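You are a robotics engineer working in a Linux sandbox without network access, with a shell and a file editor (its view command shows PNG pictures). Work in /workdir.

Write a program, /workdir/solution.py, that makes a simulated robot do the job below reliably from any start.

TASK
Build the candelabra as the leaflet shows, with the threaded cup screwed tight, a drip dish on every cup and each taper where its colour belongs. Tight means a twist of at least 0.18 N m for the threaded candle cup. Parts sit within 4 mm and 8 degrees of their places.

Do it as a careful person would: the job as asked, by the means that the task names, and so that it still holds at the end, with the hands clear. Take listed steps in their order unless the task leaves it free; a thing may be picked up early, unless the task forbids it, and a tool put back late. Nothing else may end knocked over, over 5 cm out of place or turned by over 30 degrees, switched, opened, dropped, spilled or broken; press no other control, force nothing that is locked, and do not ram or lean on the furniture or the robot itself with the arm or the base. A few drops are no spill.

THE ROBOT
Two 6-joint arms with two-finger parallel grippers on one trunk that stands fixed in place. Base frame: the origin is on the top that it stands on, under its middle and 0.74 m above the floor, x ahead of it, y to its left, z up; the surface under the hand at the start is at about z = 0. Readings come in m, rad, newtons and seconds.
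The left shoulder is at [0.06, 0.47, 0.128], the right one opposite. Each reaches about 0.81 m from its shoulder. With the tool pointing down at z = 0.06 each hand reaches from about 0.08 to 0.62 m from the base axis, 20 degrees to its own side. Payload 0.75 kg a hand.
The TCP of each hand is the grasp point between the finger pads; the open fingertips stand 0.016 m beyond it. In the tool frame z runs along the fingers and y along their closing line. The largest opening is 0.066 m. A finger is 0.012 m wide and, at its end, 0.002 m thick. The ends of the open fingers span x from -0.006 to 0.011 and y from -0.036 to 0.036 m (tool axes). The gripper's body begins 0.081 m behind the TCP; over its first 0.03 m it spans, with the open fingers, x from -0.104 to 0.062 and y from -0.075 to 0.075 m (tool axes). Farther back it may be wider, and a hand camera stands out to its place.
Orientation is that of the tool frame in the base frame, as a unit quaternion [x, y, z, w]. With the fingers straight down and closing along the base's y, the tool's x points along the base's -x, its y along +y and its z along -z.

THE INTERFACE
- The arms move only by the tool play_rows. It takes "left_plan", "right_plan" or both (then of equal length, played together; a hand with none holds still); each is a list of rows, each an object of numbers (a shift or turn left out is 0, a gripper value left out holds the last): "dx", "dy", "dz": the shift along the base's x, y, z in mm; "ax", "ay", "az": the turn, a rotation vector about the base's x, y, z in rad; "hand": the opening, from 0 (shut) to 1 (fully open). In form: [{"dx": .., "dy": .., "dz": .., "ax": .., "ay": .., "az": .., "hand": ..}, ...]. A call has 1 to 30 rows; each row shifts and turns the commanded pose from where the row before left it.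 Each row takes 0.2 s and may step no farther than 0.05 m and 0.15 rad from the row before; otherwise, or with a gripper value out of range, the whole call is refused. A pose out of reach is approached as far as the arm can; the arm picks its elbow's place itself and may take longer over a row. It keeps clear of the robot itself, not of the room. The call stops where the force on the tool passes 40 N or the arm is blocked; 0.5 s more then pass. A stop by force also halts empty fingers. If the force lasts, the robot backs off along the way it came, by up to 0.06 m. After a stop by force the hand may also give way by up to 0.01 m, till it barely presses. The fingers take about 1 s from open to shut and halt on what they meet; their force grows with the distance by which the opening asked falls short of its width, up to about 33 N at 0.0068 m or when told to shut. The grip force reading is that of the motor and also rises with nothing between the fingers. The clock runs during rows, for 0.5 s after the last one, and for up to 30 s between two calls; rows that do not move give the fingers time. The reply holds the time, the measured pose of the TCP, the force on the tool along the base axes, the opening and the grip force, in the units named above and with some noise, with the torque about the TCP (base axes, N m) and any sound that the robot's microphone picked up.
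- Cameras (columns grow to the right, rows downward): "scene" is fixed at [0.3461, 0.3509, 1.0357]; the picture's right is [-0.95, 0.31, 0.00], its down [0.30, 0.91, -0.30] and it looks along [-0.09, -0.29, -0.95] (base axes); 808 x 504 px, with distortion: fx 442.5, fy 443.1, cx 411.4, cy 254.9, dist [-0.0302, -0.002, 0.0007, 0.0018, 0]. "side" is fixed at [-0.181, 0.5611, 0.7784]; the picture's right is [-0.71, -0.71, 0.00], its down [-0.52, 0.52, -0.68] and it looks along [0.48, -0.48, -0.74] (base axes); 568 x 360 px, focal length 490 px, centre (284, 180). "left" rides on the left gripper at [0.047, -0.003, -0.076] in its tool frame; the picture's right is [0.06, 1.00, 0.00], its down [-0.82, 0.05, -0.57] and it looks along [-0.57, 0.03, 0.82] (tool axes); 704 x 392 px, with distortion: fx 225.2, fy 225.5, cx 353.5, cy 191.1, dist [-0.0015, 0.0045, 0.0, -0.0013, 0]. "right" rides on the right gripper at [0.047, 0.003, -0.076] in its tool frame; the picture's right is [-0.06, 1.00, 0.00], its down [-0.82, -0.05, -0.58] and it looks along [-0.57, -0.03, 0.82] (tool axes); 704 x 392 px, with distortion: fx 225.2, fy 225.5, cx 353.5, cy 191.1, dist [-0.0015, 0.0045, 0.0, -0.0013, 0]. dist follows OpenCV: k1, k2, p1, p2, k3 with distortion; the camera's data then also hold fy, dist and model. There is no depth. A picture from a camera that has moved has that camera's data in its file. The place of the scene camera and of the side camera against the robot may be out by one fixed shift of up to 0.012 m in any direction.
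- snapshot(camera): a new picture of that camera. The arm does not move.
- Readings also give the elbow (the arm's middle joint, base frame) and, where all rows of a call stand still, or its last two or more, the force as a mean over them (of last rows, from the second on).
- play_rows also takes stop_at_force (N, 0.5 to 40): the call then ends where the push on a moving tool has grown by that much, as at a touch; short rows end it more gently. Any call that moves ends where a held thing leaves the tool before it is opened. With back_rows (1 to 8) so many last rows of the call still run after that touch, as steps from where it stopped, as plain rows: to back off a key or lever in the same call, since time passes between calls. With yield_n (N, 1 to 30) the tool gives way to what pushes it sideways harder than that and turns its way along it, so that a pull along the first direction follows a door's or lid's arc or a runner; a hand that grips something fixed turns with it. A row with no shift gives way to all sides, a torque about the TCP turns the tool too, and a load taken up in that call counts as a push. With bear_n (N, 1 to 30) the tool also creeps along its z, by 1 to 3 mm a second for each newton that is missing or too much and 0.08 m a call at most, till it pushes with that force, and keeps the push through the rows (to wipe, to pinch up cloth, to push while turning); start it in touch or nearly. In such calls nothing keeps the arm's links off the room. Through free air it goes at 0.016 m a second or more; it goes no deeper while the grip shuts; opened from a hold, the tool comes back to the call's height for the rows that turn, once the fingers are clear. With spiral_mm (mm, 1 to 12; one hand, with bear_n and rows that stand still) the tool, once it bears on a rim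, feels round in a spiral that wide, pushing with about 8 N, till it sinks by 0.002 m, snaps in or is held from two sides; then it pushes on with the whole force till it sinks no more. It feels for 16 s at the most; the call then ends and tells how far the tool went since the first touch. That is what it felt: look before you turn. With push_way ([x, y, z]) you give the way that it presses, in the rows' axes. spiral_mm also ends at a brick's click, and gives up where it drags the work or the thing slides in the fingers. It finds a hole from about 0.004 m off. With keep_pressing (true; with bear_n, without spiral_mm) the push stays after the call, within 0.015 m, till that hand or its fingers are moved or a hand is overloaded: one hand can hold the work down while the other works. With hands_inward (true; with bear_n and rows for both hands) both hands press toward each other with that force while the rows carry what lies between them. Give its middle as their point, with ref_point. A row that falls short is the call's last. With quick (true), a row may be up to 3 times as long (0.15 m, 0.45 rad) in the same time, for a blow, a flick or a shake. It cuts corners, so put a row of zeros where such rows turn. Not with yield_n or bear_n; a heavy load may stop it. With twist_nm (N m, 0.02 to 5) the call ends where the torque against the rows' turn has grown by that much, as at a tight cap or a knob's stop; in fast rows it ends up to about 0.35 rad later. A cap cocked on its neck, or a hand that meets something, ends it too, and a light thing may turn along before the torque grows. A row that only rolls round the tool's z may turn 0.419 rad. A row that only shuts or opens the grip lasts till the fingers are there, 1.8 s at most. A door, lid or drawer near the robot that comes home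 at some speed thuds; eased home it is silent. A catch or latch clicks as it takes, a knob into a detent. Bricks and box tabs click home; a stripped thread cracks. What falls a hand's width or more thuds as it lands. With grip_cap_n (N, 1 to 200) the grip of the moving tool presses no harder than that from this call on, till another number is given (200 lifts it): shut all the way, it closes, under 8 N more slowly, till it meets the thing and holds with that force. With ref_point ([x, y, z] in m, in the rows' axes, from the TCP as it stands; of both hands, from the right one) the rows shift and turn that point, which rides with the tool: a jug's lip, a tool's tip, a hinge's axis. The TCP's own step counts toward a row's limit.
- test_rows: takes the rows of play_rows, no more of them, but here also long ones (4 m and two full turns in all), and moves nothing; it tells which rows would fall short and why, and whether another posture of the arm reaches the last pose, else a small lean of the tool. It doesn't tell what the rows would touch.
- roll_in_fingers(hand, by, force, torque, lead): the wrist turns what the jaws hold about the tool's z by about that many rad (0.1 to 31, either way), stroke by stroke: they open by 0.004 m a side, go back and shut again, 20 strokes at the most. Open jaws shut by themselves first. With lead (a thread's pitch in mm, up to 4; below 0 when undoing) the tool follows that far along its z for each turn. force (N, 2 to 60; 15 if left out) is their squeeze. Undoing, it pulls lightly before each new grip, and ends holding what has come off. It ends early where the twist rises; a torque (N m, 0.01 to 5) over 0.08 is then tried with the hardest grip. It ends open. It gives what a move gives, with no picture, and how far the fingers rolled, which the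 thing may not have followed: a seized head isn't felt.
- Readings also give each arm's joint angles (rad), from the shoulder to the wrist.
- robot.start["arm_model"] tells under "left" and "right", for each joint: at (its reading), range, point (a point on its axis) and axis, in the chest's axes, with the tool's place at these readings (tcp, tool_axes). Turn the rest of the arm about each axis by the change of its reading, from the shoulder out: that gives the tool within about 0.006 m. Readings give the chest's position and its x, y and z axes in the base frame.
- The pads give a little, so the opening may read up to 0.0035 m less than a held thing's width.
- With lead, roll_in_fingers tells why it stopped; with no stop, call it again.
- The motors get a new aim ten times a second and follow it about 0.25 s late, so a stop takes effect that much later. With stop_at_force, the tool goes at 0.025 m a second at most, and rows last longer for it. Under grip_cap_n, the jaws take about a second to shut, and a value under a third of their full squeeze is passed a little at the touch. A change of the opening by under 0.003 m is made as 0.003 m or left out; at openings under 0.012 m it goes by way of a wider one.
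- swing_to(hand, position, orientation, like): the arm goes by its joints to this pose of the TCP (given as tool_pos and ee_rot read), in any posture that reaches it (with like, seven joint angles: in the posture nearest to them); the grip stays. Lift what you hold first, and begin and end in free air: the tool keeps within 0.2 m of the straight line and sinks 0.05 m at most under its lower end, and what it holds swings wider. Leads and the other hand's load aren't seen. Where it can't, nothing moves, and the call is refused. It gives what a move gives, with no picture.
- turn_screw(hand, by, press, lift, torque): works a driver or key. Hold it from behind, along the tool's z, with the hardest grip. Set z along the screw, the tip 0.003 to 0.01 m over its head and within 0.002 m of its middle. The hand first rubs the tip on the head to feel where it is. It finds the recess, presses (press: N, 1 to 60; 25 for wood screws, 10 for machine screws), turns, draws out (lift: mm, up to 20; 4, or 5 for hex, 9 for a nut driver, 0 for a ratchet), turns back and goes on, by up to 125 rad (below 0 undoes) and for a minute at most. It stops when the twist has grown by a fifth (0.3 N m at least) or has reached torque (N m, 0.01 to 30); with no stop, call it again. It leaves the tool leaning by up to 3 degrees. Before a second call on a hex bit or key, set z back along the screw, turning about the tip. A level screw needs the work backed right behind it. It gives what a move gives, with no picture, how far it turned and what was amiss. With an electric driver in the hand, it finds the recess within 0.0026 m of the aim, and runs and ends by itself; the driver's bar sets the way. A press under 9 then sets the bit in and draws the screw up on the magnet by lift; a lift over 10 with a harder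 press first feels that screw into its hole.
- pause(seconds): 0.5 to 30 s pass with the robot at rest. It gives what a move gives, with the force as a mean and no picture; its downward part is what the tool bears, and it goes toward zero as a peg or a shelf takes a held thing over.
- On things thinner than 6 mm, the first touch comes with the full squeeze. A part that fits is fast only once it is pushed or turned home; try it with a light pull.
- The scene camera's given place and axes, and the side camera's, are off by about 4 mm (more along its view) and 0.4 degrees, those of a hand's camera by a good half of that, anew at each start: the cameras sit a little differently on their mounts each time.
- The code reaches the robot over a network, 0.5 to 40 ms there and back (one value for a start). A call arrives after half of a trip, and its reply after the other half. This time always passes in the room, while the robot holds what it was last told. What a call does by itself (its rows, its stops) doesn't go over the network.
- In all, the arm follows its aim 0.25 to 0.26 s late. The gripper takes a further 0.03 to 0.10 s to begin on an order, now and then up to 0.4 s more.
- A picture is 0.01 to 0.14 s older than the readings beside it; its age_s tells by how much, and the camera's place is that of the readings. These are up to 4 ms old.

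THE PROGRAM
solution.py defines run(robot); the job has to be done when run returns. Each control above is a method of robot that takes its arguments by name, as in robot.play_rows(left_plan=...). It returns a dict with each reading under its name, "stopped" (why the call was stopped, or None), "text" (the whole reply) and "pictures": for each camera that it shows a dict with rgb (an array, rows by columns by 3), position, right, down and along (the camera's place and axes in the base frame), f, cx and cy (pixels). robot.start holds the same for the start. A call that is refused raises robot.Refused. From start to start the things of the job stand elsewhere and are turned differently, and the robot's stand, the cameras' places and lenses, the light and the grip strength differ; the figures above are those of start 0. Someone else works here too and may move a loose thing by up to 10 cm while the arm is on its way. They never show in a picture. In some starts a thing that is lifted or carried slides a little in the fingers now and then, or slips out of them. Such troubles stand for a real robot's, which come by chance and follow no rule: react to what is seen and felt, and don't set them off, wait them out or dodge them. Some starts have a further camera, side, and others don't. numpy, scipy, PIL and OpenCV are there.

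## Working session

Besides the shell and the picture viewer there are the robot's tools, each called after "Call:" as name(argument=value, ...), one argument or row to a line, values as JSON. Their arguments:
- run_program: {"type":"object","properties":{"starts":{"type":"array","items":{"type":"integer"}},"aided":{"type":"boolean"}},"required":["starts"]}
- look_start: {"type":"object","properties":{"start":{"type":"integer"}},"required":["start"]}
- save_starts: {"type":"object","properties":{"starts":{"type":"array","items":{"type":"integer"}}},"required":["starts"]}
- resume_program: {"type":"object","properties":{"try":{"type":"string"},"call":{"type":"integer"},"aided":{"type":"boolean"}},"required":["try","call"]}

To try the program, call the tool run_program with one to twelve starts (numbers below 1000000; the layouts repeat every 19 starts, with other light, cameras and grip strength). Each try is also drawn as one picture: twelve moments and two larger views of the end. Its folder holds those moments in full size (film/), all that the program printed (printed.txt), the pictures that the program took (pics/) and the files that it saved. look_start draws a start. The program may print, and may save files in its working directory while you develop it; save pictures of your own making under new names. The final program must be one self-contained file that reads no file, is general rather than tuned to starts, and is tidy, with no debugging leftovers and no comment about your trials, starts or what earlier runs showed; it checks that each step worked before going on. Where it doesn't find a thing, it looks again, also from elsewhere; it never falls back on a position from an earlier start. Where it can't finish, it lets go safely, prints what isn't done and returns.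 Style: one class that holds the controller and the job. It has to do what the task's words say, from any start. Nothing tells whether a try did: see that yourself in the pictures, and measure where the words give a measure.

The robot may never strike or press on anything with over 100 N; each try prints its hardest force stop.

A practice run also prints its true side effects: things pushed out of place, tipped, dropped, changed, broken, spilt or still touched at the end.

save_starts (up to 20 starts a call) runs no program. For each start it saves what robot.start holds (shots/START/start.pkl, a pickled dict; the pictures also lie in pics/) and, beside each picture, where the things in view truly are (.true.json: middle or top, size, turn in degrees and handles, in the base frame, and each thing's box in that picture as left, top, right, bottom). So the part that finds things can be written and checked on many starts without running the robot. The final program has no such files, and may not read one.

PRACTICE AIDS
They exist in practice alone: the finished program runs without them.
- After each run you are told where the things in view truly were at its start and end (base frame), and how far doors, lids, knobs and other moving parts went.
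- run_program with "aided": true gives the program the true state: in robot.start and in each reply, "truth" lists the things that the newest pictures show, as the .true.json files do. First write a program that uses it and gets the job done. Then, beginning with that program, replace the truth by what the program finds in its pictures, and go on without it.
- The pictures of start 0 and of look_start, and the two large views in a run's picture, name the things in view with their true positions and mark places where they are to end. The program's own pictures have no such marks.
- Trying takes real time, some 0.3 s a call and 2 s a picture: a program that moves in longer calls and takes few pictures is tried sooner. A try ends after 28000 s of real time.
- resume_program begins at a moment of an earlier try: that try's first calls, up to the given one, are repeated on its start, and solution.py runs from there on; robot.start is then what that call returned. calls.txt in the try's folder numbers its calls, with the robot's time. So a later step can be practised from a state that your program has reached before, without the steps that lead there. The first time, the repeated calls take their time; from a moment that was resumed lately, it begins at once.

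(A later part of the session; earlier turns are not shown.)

View /workdir/v/z.png

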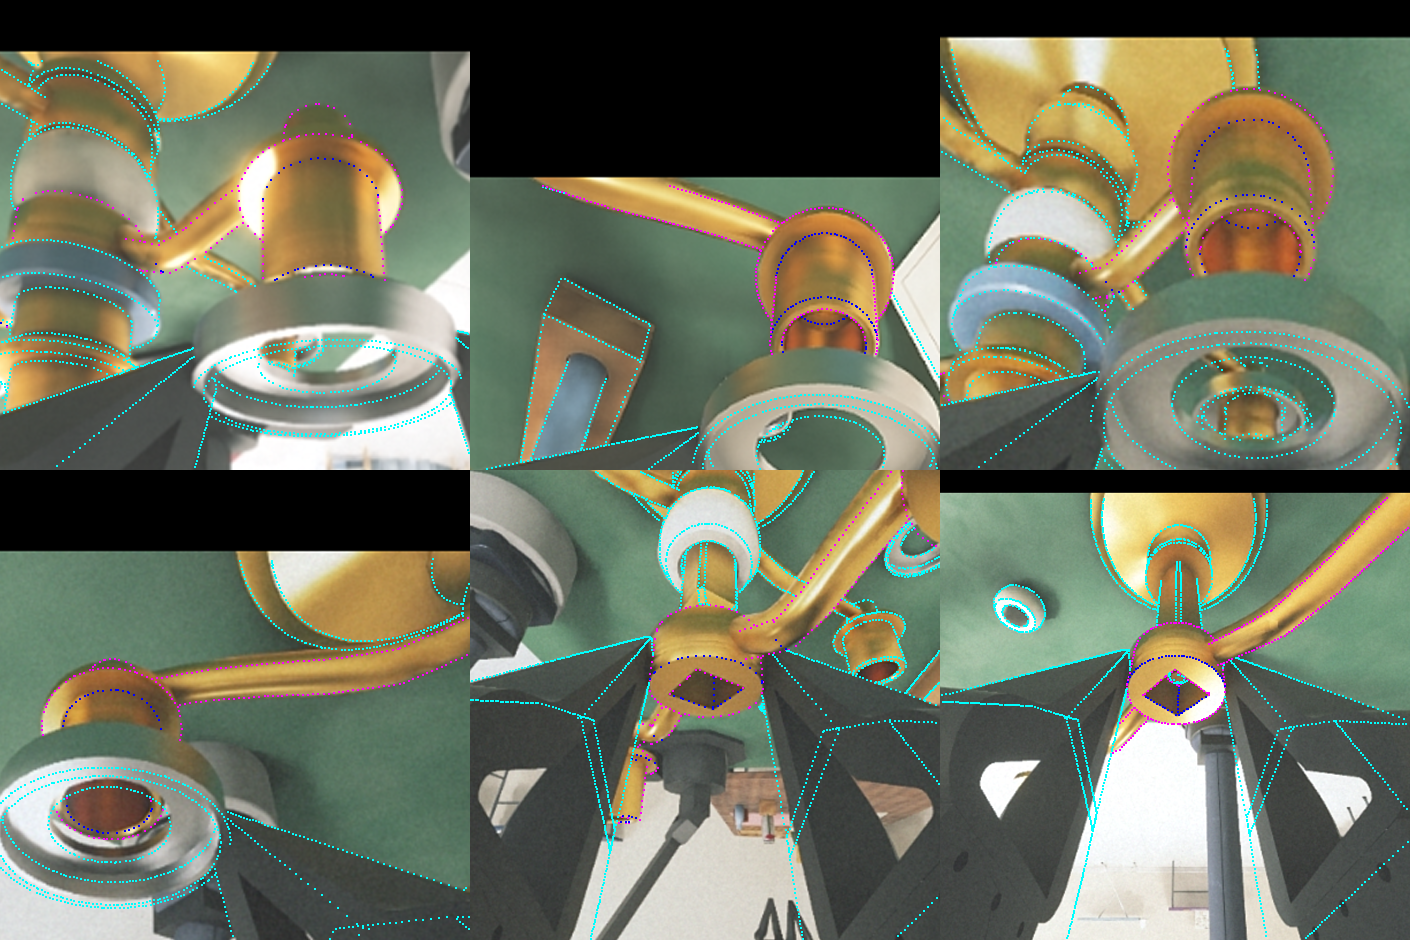

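```bash
cd /workdir && wc -l src/*.py && cat build.sh
```

```text
   46 src/dev.py
  168 src/p1.py
  269 src/p2.py
  162 src/p3.py
  269 src/p4.py
  270 src/p5.py
  429 src/p6.py
 1613 total
#!/bin/bash
cd /workdir; if [ "$1" = final ]; then cat src/p?.py > solution.py; else cat src/p?.py src/dev.py $1 > solution.py; fi; python -c "import ast;ast.parse(open('solution.py').read())"
```

```bash
cd /workdir && cat src/p1.py
```

```text
"""Builds the candelabra of the leaflet with a two-armed robot.

The parts are found by their colour and outline, and their known shapes are then fitted to the edges
in the pictures.  One Kalman filter holds the poses of the parts together with the errors of the arms
and cameras, so that a hand can be steered by what its own camera sees.
"""
from functools import lru_cache
from itertools import islice
from types import SimpleNamespace as Record

import cv2
import numpy as np
from scipy.spatial import cKDTree
from scipy.spatial.transform import Rotation

MM = 0.001
DEGREE = np.pi / 180

# The arms: waist (limits counted towards the trunk), shoulder, elbow, forearm roll, wrist pitch, wrist roll.
UPPER_ARM = np.array([0.0595, 0.0, 0.3])
FOREARM = 0.3
HAND_LENGTH = 0.2
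JOINT_LOW = np.array([-1.6, -1.6, 0.5, -2.4, 0.3, -2.9])
JOINT_HIGH = np.array([1.315, 1.15, 2.95, 2.4, 2.1, 2.9])
JOINT_FRICTION = np.array([2, 15, 3, 1, 2, 3]) * 0.001  # rad by which a moving joint trails its aim
FULL_OPENING = 66 * MM
FINGERTIP = 16 * MM
ROW_UNITS = np.array([1000, 1000, 1000, 1, 1, 1])

# Errors of an arm: joint offsets, sag, backlash, a part that wanders with the posture, base and tool.
ARM_SPREAD = 0.001 * np.array([25, 25, 25, 30, 30, 60, 8, 15, 30, 30, 2, 2, 2, 2, 2, 2,
                               2, 2, 3, 4, 4, 5, 4, 4, 3, 2, 2, 2])
BACKLASH, WANDER, BASE, TOOL = slice(10, 16), slice(16, 22), slice(22, 25), slice(25, 28)

# Colours as stretches between two values of log red/green, log blue/green and log brightness, all
# taken against the green of the table.
COLOURS = {
    "table": [((0.02, 0.01, -0.5), (0.0, 0.0, 0.0)), ((-0.03, -0.02, 0.0), (0.06, 0.03, 0.35))],
    "grey": [((0.19, 0.10, -0.1), (0.26, 0.13, 0.5))],
    "dark": [((0.22, 0.13, -1.2), (0.23, 0.13, -0.3))],
    "white": [((0.25, 0.11, 0.45), (0.26, 0.14, 0.9))],
    "blue": [((0.04, 0.28, 0.1), (0.14, 0.22, 0.0)), ((0.04, 0.27, 0.5), (0.17, 0.19, 0.45))],
    "pink": [((0.64, 0.17, 0.0), (0.38, 0.18, 0.4)), ((0.64, 0.17, 0.2), (0.48, 0.14, -0.2))],
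    "cream": [((0.32, 0.0, 0.1), (0.29, 0.07, 0.7))],
    "brass": [((0.52, -0.42, 0.1), (0.3, -0.1, 0.6)), ((0.45, -0.3, -0.2), (0.32, -0.14, -0.1)),
              ((0.48, -0.42, 0.4), (0.3, -0.3, 0.5))],
    "wood": [((0.54, -0.13, 0.0), (0.42, -0.05, -0.3)), ((0.52, -0.14, 0.2), (0.38, -0.06, 0.4))],
}
COLOUR_SPREAD = np.array([0.05, 0.05, 0.22], np.float32)

TABLE = ((-0.07, 0.72), (-0.6, 0.62))  # the stretch of x and of y in which things are looked for
THINGS = [("leaflet", "white"), ("foot", "brass"), ("long arm", "brass"), ("short arm", "brass"), ("cup", "brass"),
          ("bead", "white"), ("collar", "blue"), ("taper", "pink"), ("taper", "pink"), ("taper", "blue"),
          ("taper", "blue"), ("taper", "cream"), ("rack", "wood"), *[("dish", "grey")] * 5]

# The tilts (degrees) at which a thing comes to rest: as it is laid out, and after a fall.
RESTS = {"long arm": (0, 102, 180), "short arm": (0, 102, 180), "bead": (0, 90), "cup": (90, 0, 180),
         "dish": (0, 180), "taper": (0, 90.5)}

# How a part is held: its width there, the heights on its axis at which it may be taken, and how far
# behind the fingertips that place lies when it stands and when it lies (mm).
GRIPS = {"foot": (38, (85,), 8, 8), "long arm": (36, (11,), 7, 7), "short arm": (36, (11,), 7, 7),
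         "bead": (39, (12,), 8, 11), "collar": (43, (6.5,), 3.5, 3.5), "cup": (27, (35,), 9, 12),
         "dish": (54, (6.5,), 3.5, 3.5), "taper": (19, (80, 100), 14, 6)}
GRIP_FORCE = 20
HOVER = 60 * MM
BEST_STAND = (0.29, 0.03)  # where both hands reach all round the candelabra
TIGHTENING_TORQUE = 0.28


def shift(x, y, z):
    pose = np.eye(4)
    pose[:3, 3] = x, y, z
    return pose


def turn(x, y, z):
    """The pose that turns by the given rotation vector."""
    pose = np.eye(4)
    pose[:3, :3] = cv2.Rodrigues(np.array([x, y, z], float))[0]
    return pose


def inverse(pose):
    return np.linalg.inv(pose)


def moved(pose, points):
    return points @ pose[:3, :3].T + pose[:3, 3]


def nudged(pose, twist):
    """The pose shifted by twist[:3] and turned about its own origin by twist[3:]."""
    result = turn(*twist[3:]) @ pose
    result[:3, 3] = pose[:3, 3] + twist[:3]
    return result


def difference(pose, other):
    """The twist that nudges `other` into `pose`."""
    rotation = Rotation.from_matrix(pose[:3, :3] @ other[:3, :3].T)
    return np.r_[pose[:3, 3] - other[:3, 3], rotation.as_rotvec()]


def carry(lever):
    """The matrix that moves a twist's point of reference by the lever."""
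    matrix = np.eye(6)
    matrix[:3, 3:] = np.cross(lever, np.eye(3))
    return matrix


def both(pose):
    """The matrix that turns both halves of a twist as the pose does."""
    return np.kron(np.eye(2), pose[:3, :3])


def spread(across, up=0.0, tilt=0.0, spin=0.0):
    """Standard deviations of a twist, given in mm and degrees."""
    return np.array([across * MM, across * MM, up * MM, tilt * DEGREE, tilt * DEGREE, spin * DEGREE])


def pointing(tilt):
    """The tool with its fingers down, leaning by `tilt` towards +x, closing along y."""
    return turn(0, np.pi - tilt, 0)


def arm_chain(shoulder, angles):
    """The tool's pose, and a point on and the direction of each joint's axis."""
    waist = turn(0, 0, angles[0])
    elbow = shoulder + moved(waist @ turn(0, angles[1], 0), UPPER_ARM)
    forearm = waist @ turn(0, angles[1] + angles[2], 0) @ turn(0, 0, angles[3])
    wrist = elbow + FOREARM * forearm[:3, 2]
    tool = forearm @ turn(0, angles[4], 0) @ turn(0, 0, angles[5])
    tool[:3, 3] = wrist + HAND_LENGTH * tool[:3, 2]
    points = np.array([shoulder, shoulder, elbow, wrist, wrist, wrist])
    axes = np.array([waist[:3, 2], waist[:3, 1], waist[:3, 1], forearm[:3, 2], forearm[:3, 1], tool[:3, 2]])
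    return tool, points, axes


def arm_jacobian(tool, points, axes):
    return np.vstack([np.cross(axes, tool[:3, 3] - points).T, axes.T])


def arm_angles(shoulder, tool):
    """The joint angles for a pose of the tool, or for many; a pose too far away gives the stretched arm."""
    x, y, z = np.moveaxis(tool[..., :3, 3] - HAND_LENGTH * tool[..., :3, 2] - shoulder, -1, 0)
    upper, kink = np.hypot(UPPER_ARM[0], UPPER_ARM[2]), np.arctan2(UPPER_ARM[0], UPPER_ARM[2])
    bend = np.arccos(np.clip((x * x + y * y + z * z - upper ** 2 - FOREARM ** 2) / (2 * upper * FOREARM), -1, 1))
    waist = np.arctan2(y, x)
    lean = np.arctan2(np.hypot(x, y), z) - np.arctan2(FOREARM * np.sin(bend), upper + FOREARM * np.cos(bend))
    ahead, left, up = np.moveaxis(tool[..., :3, :3], (-2, -1), (0, 1))
    ahead, left = np.cos(waist) * ahead + np.sin(waist) * left, np.cos(waist) * left - np.sin(waist) * ahead
    across, along = (np.cos(lean + bend + angle) * ahead - np.sin(lean + bend + angle) * up for angle in (0, -np.pi / 2))
    return np.stack([waist, lean - kink, bend + kink, np.arctan2(left[2], across[2]),
                     np.arccos(np.clip(along[2], -1, 1)), np.arctan2(along[1], -along[0])], axis=-1)


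def gravity_load(tool, points, axes):
    """Rough torques of the links' own weight about shoulder, elbow, forearm roll and wrist pitch."""
    masses = (((points[1] + points[2]) / 2, 0.8, 2), ((points[2] + points[3]) / 2, 0.7, 3),
              (points[3] + 0.08 * tool[:3, 2], 0.9, 6))
    load = np.zeros(6)
    for middle, mass, joints in masses:
        lever = middle - points[:joints]
        load[:joints] += 9.81 * mass * (lever[:, 0] * axes[:joints, 1] - lever[:, 1] * axes[:joints, 0])
    return load[1:5]
```

```bash
cd /workdir && cat src/p2.py
```

```text
def ring(radius, z, count=40):
    angles = np.arange(count) * 2 * np.pi / count
    return np.c_[radius * np.cos(angles), radius * np.sin(angles), np.full(count, z)]


def lathe(profile, count=40):
    return np.array([ring(radius, z, count) for radius, z in profile])


def square_ring(half, z):
    points = ring(1, z)
    points[:, :2] *= half / np.abs(points[:, :2]).max(axis=1, keepdims=True)
    return points


def octagon(half, flat, z):
    quarter = [np.array([[half, -flat, z], [half, flat, z]])]
    return np.vstack([moved(turn(0, 0, side * np.pi / 2), quarter[0]) for side in range(4)])


def prism(sections):
    """A closed solid through rectangles (x0, x1, y0, y1, z)."""
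    rings = np.array([[[x1, y0, z], [x1, y1, z], [x0, y1, z], [x0, y0, z]] for x0, x1, y0, y1, z in sections], float)
    return np.array([np.tile(rings[0].mean(axis=0), (4, 1)), *rings, np.tile(rings[-1].mean(axis=0), (4, 1))])


def branch_lofts(reach):
    """An arm of the candelabra: a hub with a square hole, two curved rods and two cups."""
    hub = np.array([square_ring(8.25, 18.1), square_ring(8.25, 2), square_ring(10.25, 0), ring(17.2, 0),
                    ring(17.2, 18.1), square_ring(8.25, 18.1)])
    cup = lathe([(0, 0), (8.5, 0), (8.5, 11), (19.1, 20.5), (13.5, 20.5), (13.5, 46), (10.6, 46),
                 (10.6, 22), (0, 22)], 32)
    along = np.r_[17 + (reach - 17) * np.array([0, 0.12, 0.25, 0.4, 0.55, 0.7]), reach - 8]
    heights = np.array([12, 15.8, 19.6, 17.5, 13.3, 9.9, 7])
    slopes = np.arctan(np.gradient(heights, along))
    rod = np.array([moved(shift(x, 0, z) @ turn(0, np.pi / 2 - slope, 0), ring(3.75, 0, 16))
                    for x, z, slope in zip(along, heights, slopes)])
    return [hub, cup + [reach, 0, 0], cup - [reach, 0, 0], rod, rod * [-1, -1, 1]]


def lofts_of(kind):
    """The surfaces of a kind of thing in mm, each a stack of closed rings."""
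    if kind in ("long arm", "short arm"):
        return branch_lofts(110 if kind == "long arm" else 80)
    if kind.endswith("finger") or kind.endswith("fingertip"):
        lofts = [prism([(-11.9, 20.3, 0, 27.9, -44), (-1.8, 8.15, 0, 1.75, 16)]),
                 prism([(-16, 28, 0, 34, -66), (-14, 28, 0, 34, -52), (-11, 17, 0, 34, -40)])]
        if kind.endswith("tip"):
            lofts = [prism([(-8.2, 15.8, 0, 18.3, -22), (-1.8, 8.15, 0, 1.75, 16)])[1:]]
        return lofts if kind.startswith("first") else [(loft * [1, -1, 1])[:, ::-1] for loft in lofts]
    return {
        "foot": [lathe([(0, 0), (56, 0), (66.3, 6.2), (56, 12.5), (56, 17.5), (13.8, 37.4), (12.5, 47), (20, 62.2),
                        (12.3, 74.8), (12.3, 77.8), (19.1, 82.5), (19.1, 87.6), (0, 87.6)], 48)],
        "post": [np.array([octagon(7.95, 6.5, 0), octagon(7.95, 6.5, 63.4), octagon(5.9, 4.4, 67.7),
                           octagon(0, 0, 67.7)]), lathe([(3.7, 67.7), (3.7, 80.7), (2, 82), (0, 82)], 16)],
        "bead": [lathe([(10.6, 24), (10.6, 0), (16.5, 0), (19.7, 6), (20.3, 12), (19.7, 18), (16.5, 24), (10.6, 24)])],
        "collar": [lathe([(10.8, 9.6), (10.8, 0), (21.9, 0), (21.9, 9.6), (10.8, 9.6)])],
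        "cup": [lathe([(0, 10), (3.5, 10), (3.5, 1.5), (5.4, 0), (14.9, 0), (14.9, 13.2), (19, 17.1), (19, 20.2),
                       (13.55, 20.2), (13.55, 46), (10.6, 46), (10.6, 22), (0, 22)])],
        "dish": [lathe([(14.45, 3.6), (14.45, 0), (27.1, 0), (27.1, 11), (25.05, 11), (25.05, 3.6), (14.45, 3.6)])],
        "taper": [lathe([(0, 0), (10, 0), (9.1, 106), (1.6, 120), (0, 120)], 32)],
        "rack": [prism([(-23.5, 23.5, -130, 130, 0), (-23.5, 23.5, -130, 130, 30)])],
        "leaflet": [prism([(0, 3, -210, 210, 0), (155, 158, -210, 210, 252)])],
        "trunk": [np.concatenate([lathe([(0, 0), (50, 0), (50, 35), (35, 80)], 16),
                                  lathe([(35, 600), (0, 600)], 16) - [165, 0, 0]])],
    }[kind]


def surface_points(corners, spacing):
    """Points at about the given spacing on quadrilaterals."""
    points = []
    for a, b, c, d in corners:
        counts = [int(np.linalg.norm(side) / spacing) + 2 for side in (np.maximum(abs(b - a), abs(c - d)), d - a)]
        u, v = np.linspace(0, 1, counts[0])[:, None, None], np.linspace(0, 1, counts[1])[None, :, None]
        points.append(((a + u * (b - a)) * (1 - v) + (d + u * (c - d)) * v).reshape(-1, 3))
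    points = np.vstack(points)
    return points[np.unique(np.round(points / spacing), axis=0, return_index=True)[1]]


@lru_cache(maxsize=None)
def shape_of(kind):
    """The mesh of a kind of thing in metres, with its edges and a cloud of points on its surface."""
    vertices, quads = np.zeros((0, 3)), []
    for loft in lofts_of(kind):
        index = len(vertices) + np.arange(loft.shape[0] * loft.shape[1]).reshape(loft.shape[:2])
        after = np.roll(index, -1, axis=1)
        quads.append(np.stack([index[:-1], after[:-1], after[1:], index[1:]], axis=-1).reshape(-1, 4))
        vertices = np.vstack([vertices, loft.reshape(-1, 3) * MM])
    quads = np.vstack(quads)
    corners = vertices[quads]
    normals = np.cross(corners[:, 2] - corners[:, 0], corners[:, 3] - corners[:, 1])
    normals /= np.linalg.norm(normals, axis=1, keepdims=True)
    same = np.unique(np.round(vertices * 1e6) + 0.0, axis=0, return_inverse=True)[1].ravel()
    ends = np.c_[quads.ravel(), np.roll(quads, -1, axis=1).ravel()]
    key = same[ends].min(axis=1) * len(vertices) + same[ends].max(axis=1)
    order = np.argsort(key, kind="stable")
    order = order[same[ends[order, 0]] != same[ends[order, 1]]]
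    shared = np.flatnonzero(np.diff(key[order]) == 0)
    faces = np.c_[order[shared], order[shared + 1]] // 4
    creased = (normals[faces[:, 0]] * normals[faces[:, 1]]).sum(axis=1) < np.cos(28 * DEGREE)
    low, high = vertices.min(axis=0), vertices.max(axis=0)
    mirrors = (corners[..., 2].min(axis=1) == 0) & (kind == "dish")  # these faces look like the table
    return Record(vertices=vertices, quads=quads, normals=normals, centres=corners.mean(axis=1), faces=faces,
                  mirrors=mirrors,
                  edges=ends[order[shared]], creased=creased, middle=(low + high) / 2,
                  radius=np.linalg.norm(high - low) / 2,
                  cloud=surface_points(corners, (10 if kind in ("leaflet", "trunk") else 4) * MM))


def make_view(picture):
    """A picture with its lens, its gradients and its colours against the table's green."""
    rgb = picture["rgb"].astype(np.float32)
    image, soft = cv2.GaussianBlur(rgb, (0, 0), 0.7), cv2.GaussianBlur(rgb, (0, 0), 1.2)
    across, down = cv2.Sobel(soft, -1, 1, 0) / 8, cv2.Sobel(soft, -1, 0, 1) / 8
    red, green, blue = np.moveaxis(np.log(image + 5), 2, 0)
    tints = np.dstack([red - green, blue - green, green])
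    table = (tints[..., 0] < -0.1) & (tints[..., 1] < -0.05) & (tints[..., 1] > -0.45)
    tints -= np.median(tints[table], axis=0) if table.mean() > 0.01 else np.float32([-0.25, -0.17, 5.0])
    return Record(image=image, tints=tints, size=np.array(rgb.shape[1::-1]), colours={},
                  gradients=np.dstack([(a * b).sum(axis=2) for a, b in ((across, across), (across, down), (down, down))]),
                  focal=np.array([picture["f"], picture.get("fy", picture["f"])]),
                  centre=np.array([picture["cx"], picture["cy"]]) - 0.5, lens=np.array(picture.get("dist", np.zeros(5))))


def camera_pose(picture):
    pose = shift(*picture["position"])
    left, _, right = np.linalg.svd(np.array([picture["right"], picture["down"], picture["along"]], float).T)
    pose[:3, :3] = left @ right
    return pose


def colour_map(view, colour):
    """For each pixel, how likely it shows the colour rather than the table or anything else."""
    def closeness(name):
        nearest = np.inf
        for start, end in np.float32(COLOURS[name]) / COLOUR_SPREAD:
            offset, way = view.tints / COLOUR_SPREAD - start, end - start
            offset -= np.clip(offset @ way / (way @ way), 0, 1)[..., None] * way
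            nearest = np.minimum(nearest, np.einsum("ijk,ijk->ij", offset, offset))
        return np.exp(-nearest / 2)

    if "table" not in view.colours:
        view.colours["table"] = closeness("table")
    if colour not in view.colours:
        own = closeness(colour)
        view.colours[colour] = own / (own + view.colours["table"] + 0.08)
    return view.colours[colour]


def project(view, points):
    """The pixels of points that are given in the camera's frame."""
    depth = np.maximum(points[..., 2], 1e-3)
    x, y = points[..., 0] / depth, points[..., 1] / depth
    k1, k2, p1, p2, k3 = view.lens
    square = np.minimum(x * x + y * y, 4)
    gain = 1 + square * (k1 + square * (k2 + square * k3))
    return np.stack([x * gain + 2 * p1 * x * y + p2 * (square + 2 * x * x),
                     y * gain + 2 * p2 * x * y + p1 * (square + 2 * y * y)], axis=-1) * view.focal + view.centre


def in_picture(view, points, border=4):
    pixels = project(view, points)
    return (points[..., 2] > 0.02) & (pixels > border).all(axis=-1) & (pixels < view.size - border - 1).all(axis=-1)


def sample(image, pixels):
    return cv2.remap(image, np.float32(pixels), None, cv2.INTER_LINEAR, borderMode=cv2.BORDER_CONSTANT)


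def screen(shape, pose):
    """The faces of a shape that look at the camera; `pose` is in the camera's frame."""
    normals = shape.normals @ pose[:3, :3].T
    corners = moved(pose, shape.vertices)[shape.quads]
    offsets = (normals * corners.mean(axis=1)).sum(axis=1)
    front = (offsets < 0) & (corners[..., 2] > 0.005).all(axis=1)
    flat = corners[front, :, :2] / corners[front, :, 2:]
    return Record(flat=flat, low=flat.min(axis=1), high=flat.max(axis=1), normals=normals[front], offsets=offsets[front])


def hidden(screens, points):
    """Which points, given in the camera's frame, lie behind one of the screens."""
    result = np.zeros(len(points), bool)
    flat = points[:, :2] / points[:, 2:]
    for faces in screens:
        if not len(faces.flat):
            continue
        near = np.flatnonzero(((flat > faces.low.min(axis=0)) & (flat < faces.high.max(axis=0))).all(axis=1) & ~result)
        x, y = flat[near, :1], flat[near, 1:]
        point, face = np.nonzero((x >= faces.low[:, 0]) & (x <= faces.high[:, 0])
                                 & (y >= faces.low[:, 1]) & (y <= faces.high[:, 1]))
        point, corners = near[point], faces.flat[face]
        sides, arrows = np.roll(corners, -1, axis=1) - corners, flat[point, None] - corners
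        inside = (sides[..., 0] * arrows[..., 1] - sides[..., 1] * arrows[..., 0] <= 1e-12).all(axis=1)
        share = faces.offsets[face] / np.minimum((points[point] * faces.normals[face]).sum(axis=1), -1e-12)
        result[point[inside & ((1 - share) * np.linalg.norm(points[point], axis=1) > 1.2 * MM)]] = True
    return result


def contour(view, shape, pose, screens, most=400):
    """Visible points on a shape's silhouette and creases, with their outward normals in the picture."""
    front = ((((inverse(pose)[:3, 3] - shape.centres) * shape.normals).sum(axis=1) > 0) & ~shape.mirrors)[shape.faces]
    rim = front[:, 0] != front[:, 1]
    vertices = moved(pose, shape.vertices)
    chosen = np.flatnonzero((rim | front[:, 0] & shape.creased) & (vertices[shape.edges, 2] > 0.02).all(axis=1))
    ends = project(view, vertices)[shape.edges[chosen]]
    inside = (ends.max(axis=1) > 0).all(axis=1) & (ends.min(axis=1) < view.size).all(axis=1)
    chosen, ends = chosen[inside], ends[inside]
    lengths = np.minimum(np.linalg.norm(ends[:, 1] - ends[:, 0], axis=1), 400) + 1e-9
    step = max(2.0, lengths.sum() / most / 2)
    marks = np.arange(step / 2, lengths.sum(), step)
    which = np.searchsorted(np.cumsum(lengths), marks)
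    share = ((np.cumsum(lengths)[which] - marks) / lengths[which])[:, None]
    chosen = chosen[which]
    start, end = vertices[shape.edges[chosen, 0]], vertices[shape.edges[chosen, 1]]
    points = start * share + end * (1 - share)
    keep = in_picture(view, points)
    keep[keep] = ~hidden([screen(shape, pose), *screens], points[keep])
    chosen, points, tangents = chosen[keep], points[keep], (end - start)[keep]
    pixels = project(view, points)
    normals = (project(view, points + 1e-3 * tangents) - pixels)[:, ::-1] * [1, -1]
    normals /= np.linalg.norm(normals, axis=1, keepdims=True) + 1e-12
    outward = shape.normals[shape.faces[chosen]].sum(axis=1) @ pose[:3, :3].T
    normals[((project(view, points + 1e-5 * outward) - pixels) * normals).sum(axis=1) < 0] *= -1
    beside = points + np.c_[2 * normals / view.focal * points[:, 2:], np.zeros(len(points))]
    return Record(points=moved(inverse(pose), points), normals=normals, rim=rim[chosen],
                  outline=rim[chosen] & (shape.mirrors.any() | ~hidden([screen(shape, pose)], 3 * beside)))


def likeness(view, colours, line, pixels):
    """Scores placings (rows of pixels) of a contour by the colour step and the edge along it."""
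    inner, outer = sample(colours, pixels - 1.3 * line.normals), sample(colours, pixels + 1.7 * line.normals)
    x, y = line.normals.T
    strength = np.einsum("ijk,jk->ij", sample(view.gradients, pixels), np.float32(np.c_[x * x, 2 * x * y, y * y]))
    edge = np.sqrt(np.clip(strength, 0, 100)) / 10
    step = (inner - outer) @ line.outline / max(line.outline.sum(), 0.2 * len(x))
    return (step + edge[:, line.rim].sum(axis=1) / max(line.rim.sum(), 1)) / 2


def nearest_edges(view, pixels, normals, reach):
    """How far along its normal the likeliest edge lies from each pixel, and how strong that edge is."""
    steps = np.arange(-reach - 1, reach + 1.01, 0.5)
    lines = pixels[:, None] + steps[:, None] * normals[:, None]
    profile = sum(sample(view.image, lines + side * normals[:, None, ::-1] * [1, -1]) for side in (-1, 0, 1)) / 3
    slope = np.linalg.norm(profile[:, 2:] - profile[:, :-2], axis=2)
    before, peak, after, steps = slope[:, :-2], slope[:, 1:-1], slope[:, 2:], steps[2:-2]
    merit = ((peak >= before) & (peak > after)) * np.minimum(peak, 40) * np.exp(-0.5 * (steps / (0.6 * reach)) ** 2)
    best = np.arange(len(merit)), merit.argmax(axis=1)
    fraction = (before - after)[best] / np.minimum((before - 2 * peak + after)[best], -1e-6)
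    return steps[best[1]] + 0.25 * np.clip(fraction, -1, 1), np.where(merit[best] > 0, peak[best], 0)


def pixel_jacobian(view, pose, points):
    """How the pixels of a shape's points move with a twist of its pose."""
    seen = moved(pose, points)
    by_shift = np.stack([project(view, seen + 1e-6 * axis) - project(view, seen) for axis in np.eye(3)], axis=2) * 1e6
    return np.dstack([by_shift, np.cross((seen - pose[:3, 3])[:, None], by_shift)])


def edge_evidence(view, pose, line, reach):
    """The normal equations that pull a contour onto the picture's edges, and the share that lies on them."""
    pixels = project(view, moved(pose, line.points))
    gaps, strengths = nearest_edges(view, pixels, line.normals, reach)
    weights = np.clip((strengths - 3) / 12, 0, 1) / (1 + (gaps / (0.3 * reach)) ** 2) ** 2
    rows = np.einsum("ij,ijk->ik", line.normals, pixel_jacobian(view, pose, line.points))
    slack = 0.8 + 0.15 * MM * view.focal[0] / moved(pose, line.points)[:, 2]
    agreement = ((np.abs(gaps) < slack) & (strengths > 4))[line.rim].sum() / max(line.rim.sum(), 1)
    return rows.T @ (rows * weights[:, None]), rows.T @ (gaps * weights), agreement, weights.mean()
```

```bash
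cd /workdir && cat src/p3.py
```

```text
def grounded(kind, attitude):
    """The pose in which a thing that is turned so touches the table, with its middle over the origin."""
    shape = shape_of(kind)
    x, y, _ = moved(attitude, shape.middle)
    return shift(-x, -y, -moved(attitude, shape.vertices)[:, 2].min()) @ attitude


def rests_of(kind, fallen):
    """For each way in which a kind of thing may rest, its poses over the origin of the table."""
    if kind == "leaflet":
        return [[turn(0, 0, yaw * DEGREE) for yaw in range(-40, 40, 2)]]
    ways = []
    for tilt in RESTS.get(kind, (0,))[:None if fallen else 1]:
        rest = shift(0, 0, 8 * MM * (kind == "taper" and tilt == 0)) @ grounded(kind, turn(tilt * DEGREE, 0, 0))
        span = 2 * np.pi if tilt % 180 else np.pi * (kind in ("long arm", "short arm", "rack"))
        ways.append([turn(0, 0, yaw) @ rest for yaw in np.arange(0, span + 0.01, 9 * MM / shape_of(kind).radius)])
    return ways


def likely_poses(view, to_camera, colours, kind, rests, count):
    """The poses on the table in which a shape covers its colour best, and no more than that."""
    shape = shape_of(kind)
    step = (8 if kind == "leaflet" else 3) * MM
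    spots = np.stack(np.meshgrid(*[np.arange(low, high, step) for low, high in TABLE], [0.0]), axis=-1).reshape(-1, 3)
    inside = shape.cloud[np.linspace(0, len(shape.cloud) - 1, 48).astype(int)]
    nearby = cv2.dilate(colours, np.ones((7, 7), np.uint8))
    middles = moved(to_camera, spots + moved(rests[0], shape.middle) * [kind == "leaflet", 0, 1])
    pixels = np.clip(project(view, middles), 0, view.size - 1).astype(int)
    spots = spots[in_picture(view, middles, 0) & (nearby[pixels[:, 1], pixels[:, 0]] > 0.4)][:30000]
    if not len(spots):
        return []
    ways = ring(1, 0, 16)
    scores = []
    for rest in rests:
        cloud = moved(rest, shape.cloud)
        around = cloud[(cloud @ ways.T).argmax(axis=0)] + 9 * MM * ways
        probes = np.vstack([moved(rest, inside), around]) @ to_camera[:3, :3].T
        values = sample(colours, project(view, np.float32(moved(to_camera, spots)[:, None] + probes)))
        scores.append(values[:, :len(inside)].mean(axis=1) - 0.8 * values[:, len(inside):].mean(axis=1))
    best, scores, poses = np.argmax(scores, axis=0), np.max(scores, axis=0), []
    while len(poses) < count and scores.max() > 0.15:
        peak = scores.argmax()
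        poses.append(shift(*spots[peak]) @ rests[best[peak]])
        scores[np.linalg.norm(spots - spots[peak], axis=1) < 15 * MM] = 0
    return poses


def align(view, colours, shape, pose, prior, screens):
    """Fits a shape to the picture from a pose in the camera's frame that is known to the covariance `prior`."""
    line = contour(view, shape, pose, screens, most=150)
    if line.rim.sum() < 12:
        return None
    motion = pixel_jacobian(view, pose, line.points)
    values, vectors = np.linalg.eigh(prior)
    root, twist = vectors * np.sqrt(np.maximum(values, 0)), np.zeros(6)
    blur = np.sqrt(((motion @ root) ** 2).sum(axis=(1, 2)).mean())
    if blur > 1.2:
        pixels, random, draw = project(view, moved(pose, line.points)), np.random.default_rng(0), np.zeros(6)
        for scale, count in ((1.4, 60 * blur ** 2), (min(1.0, 4 / blur), 500), (min(0.5, 1.5 / blur), 300)):
            draws = np.vstack([draw, draw + scale * random.standard_normal((int(min(count, 6000)), 6))])
            shifts = np.float32(draws @ root.T) @ np.float32(motion.reshape(-1, 6).T)
            scores = likeness(view, colours, line, np.float32(pixels) + shifts.reshape(len(draws), -1, 2))
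            draw = draws[np.argmax(scores - 0.004 * (draws ** 2).sum(axis=1))]
        twist = root @ draw
    for reaches in ((4, 3, 3), (2, 2, 2)):
        line = contour(view, shape, nudged(pose, twist), screens)
        if line.rim.sum() < 12:
            return None
        for reach in reaches:
            weight, pull, agreement, support = edge_evidence(view, nudged(pose, twist), line, reach)
            pull = pull + weight @ twist
            twist = prior @ np.linalg.solve(np.eye(6) + weight @ prior, pull)
    pose = nudged(pose, twist)
    pixels = project(view, moved(pose, line.points))[None]
    inner = pixels[:, line.rim] - 1.5 * line.normals[line.rim]
    return Record(pose=pose, weight=weight, pull=pull - weight @ twist, agreement=agreement, size=line.rim.sum(),
                  support=support, score=likeness(view, colours, line, pixels)[0], colour=sample(colours, inner).mean(),
                  table=sample(view.colours["table"], inner).mean())


@lru_cache(maxsize=None)
def hand_spheres(opening):
    """Spheres (x, y, z, radius) that cover the gripper, for an opening in whole mm."""
    finger = shape_of("first finger").cloud
    finger = finger[np.unique(np.round(finger / (7 * MM)), axis=0, return_index=True)[1]]
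    finger = np.c_[finger + [0, opening * MM / 2, 0], np.zeros(len(finger))]
    spheres = [finger, finger * [1, -1, 1, 1], [[0, 0, z, 0.04] for z in (-0.14, -0.17, -0.2)]]
    for box in (((-32, 32), (-75, 75), (-125, -76)), ((-104, -30), (-28, 28), (-150, -81)),
                ((30, 66), (-25, 25), (-120, -66))):
        grid = np.meshgrid(*[np.linspace(low + 10, high - 10, (high - low) // 20 + 1) for low, high in box], [14])
        spheres.append(np.stack(grid, axis=-1).reshape(-1, 4) * MM)
    return np.vstack(spheres)


def link_spheres(points):
    """Spheres that cover the upper arm and the forearm."""
    centres = np.vstack([np.linspace(points[1], points[2], 8), np.linspace(points[2], points[3], 9)])
    return np.c_[centres, np.full(len(centres), 0.045)]


def placed(pose, spheres):
    return np.c_[moved(pose, spheres[:, :3]), spheres[:, 3]]


def clearance(obstacles, spheres, most=0.04):
    """The smallest gap between the spheres and the obstacles, up to `most`."""
    for radius in np.unique(spheres[:, 3])[::-1]:
        if most > 0:
            gaps = obstacles.query(spheres[spheres[:, 3] == radius, :3], distance_upper_bound=radius + most)[0] - radius
            most = min(most, gaps.min())
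    return most


def headroom(spheres):
    """The smallest gap between the spheres and the table."""
    return (spheres[:, 2] - spheres[:, 3]).min()


@lru_cache(maxsize=None)
def surface_of(kind):
    return cKDTree(shape_of(kind).cloud)


def strain(hand, angles):
    """How awkward a posture is, or each of many; infinite beyond the joints' limits."""
    angles = angles * [-np.sign(hand.shoulder[1]), 1, 1, 1, 1, 1]
    margins = np.minimum(angles - JOINT_LOW, JOINT_HIGH - angles)
    cost = np.exp(-np.abs(margins) / [0.08, 0.2, 0.2, 0.2, 0.2, 0.2]) + [0, 0, 0, 0.15, 0, 0.08] * angles ** 2
    return np.where(margins.min(axis=-1) < 0, np.inf, cost.sum(axis=-1))


@lru_cache(maxsize=None)
def grasps_of(kind, purpose):
    """The ways to hold a part in order to "carry", "screw" or "turn" it, as poses of the tool in its frame."""
    def grasp(frame, tilt, depth, width, dislike, slack=20):
        pose = frame @ pointing(tilt * DEGREE) @ shift(-2 * MM * (purpose != "screw"), 0, depth * MM - FINGERTIP)
        return Record(pose=pose, point=frame[:3, 3], width=width, dislike=dislike,
                      opening=min(width + slack, int(FULL_OPENING / MM)))

    width, heights, standing, lying = GRIPS[kind]
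    if purpose == "screw":
        return [grasp(shift(0, 0, heights[0] * MM), 0, standing, width, 0)]
    if purpose == "carry":
        return [grasp(turn(0, 0, azimuth * DEGREE) @ shift(0, 0, height * MM), tilt, standing, width,
                      0.1 * rank + ((tilt - 25) / 25) ** 2 + 0.5 * (azimuth / 90) ** 2)
                for rank, height in enumerate(heights) for tilt in (-20, 0, 15, 27, 40, 46, 52)
                for azimuth in (range(-90, 90, 10) if kind.endswith("arm") else (0,))]
    if kind.endswith("arm"):
        return [grasp(shift(x * MM, 0, 18 * MM) @ turn(roll * DEGREE, 0, 0), tilt, 6, 7, 2 + abs(tilt) / 50, 13)
                for x in (-35, 35) for roll in (-140, -102, -60, -40, 40, 60, 102, 140) for tilt in (-20, 0, 20)]
    grasps = [grasp(shift(0, 0, heights[0] * MM), side * tilt, depth, width, abs(tilt - 45) / 50 + (slack < 20), slack)
              for side in (1, -1) for tilt in (35, 45, 55, 70, 90, 110, 135, 180)
              for depth, slack in ((lying, 20), (lying / 2, 12))]
    if kind == "cup":
        grasps += [grasp(shift(0, 0, 23 * MM) @ turn(side * np.pi / 2, 0, 0), 0, 10, 46, 2) for side in (1, -1)]
    return grasps


@lru_cache(maxsize=None)
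def spins_of(kind):
    """The turns about its own axis that leave a part as it is."""
    return np.array([turn(0, 0, angle * DEGREE) for angle in range(0, 360, 180 if kind.endswith("arm") else 10)])
```

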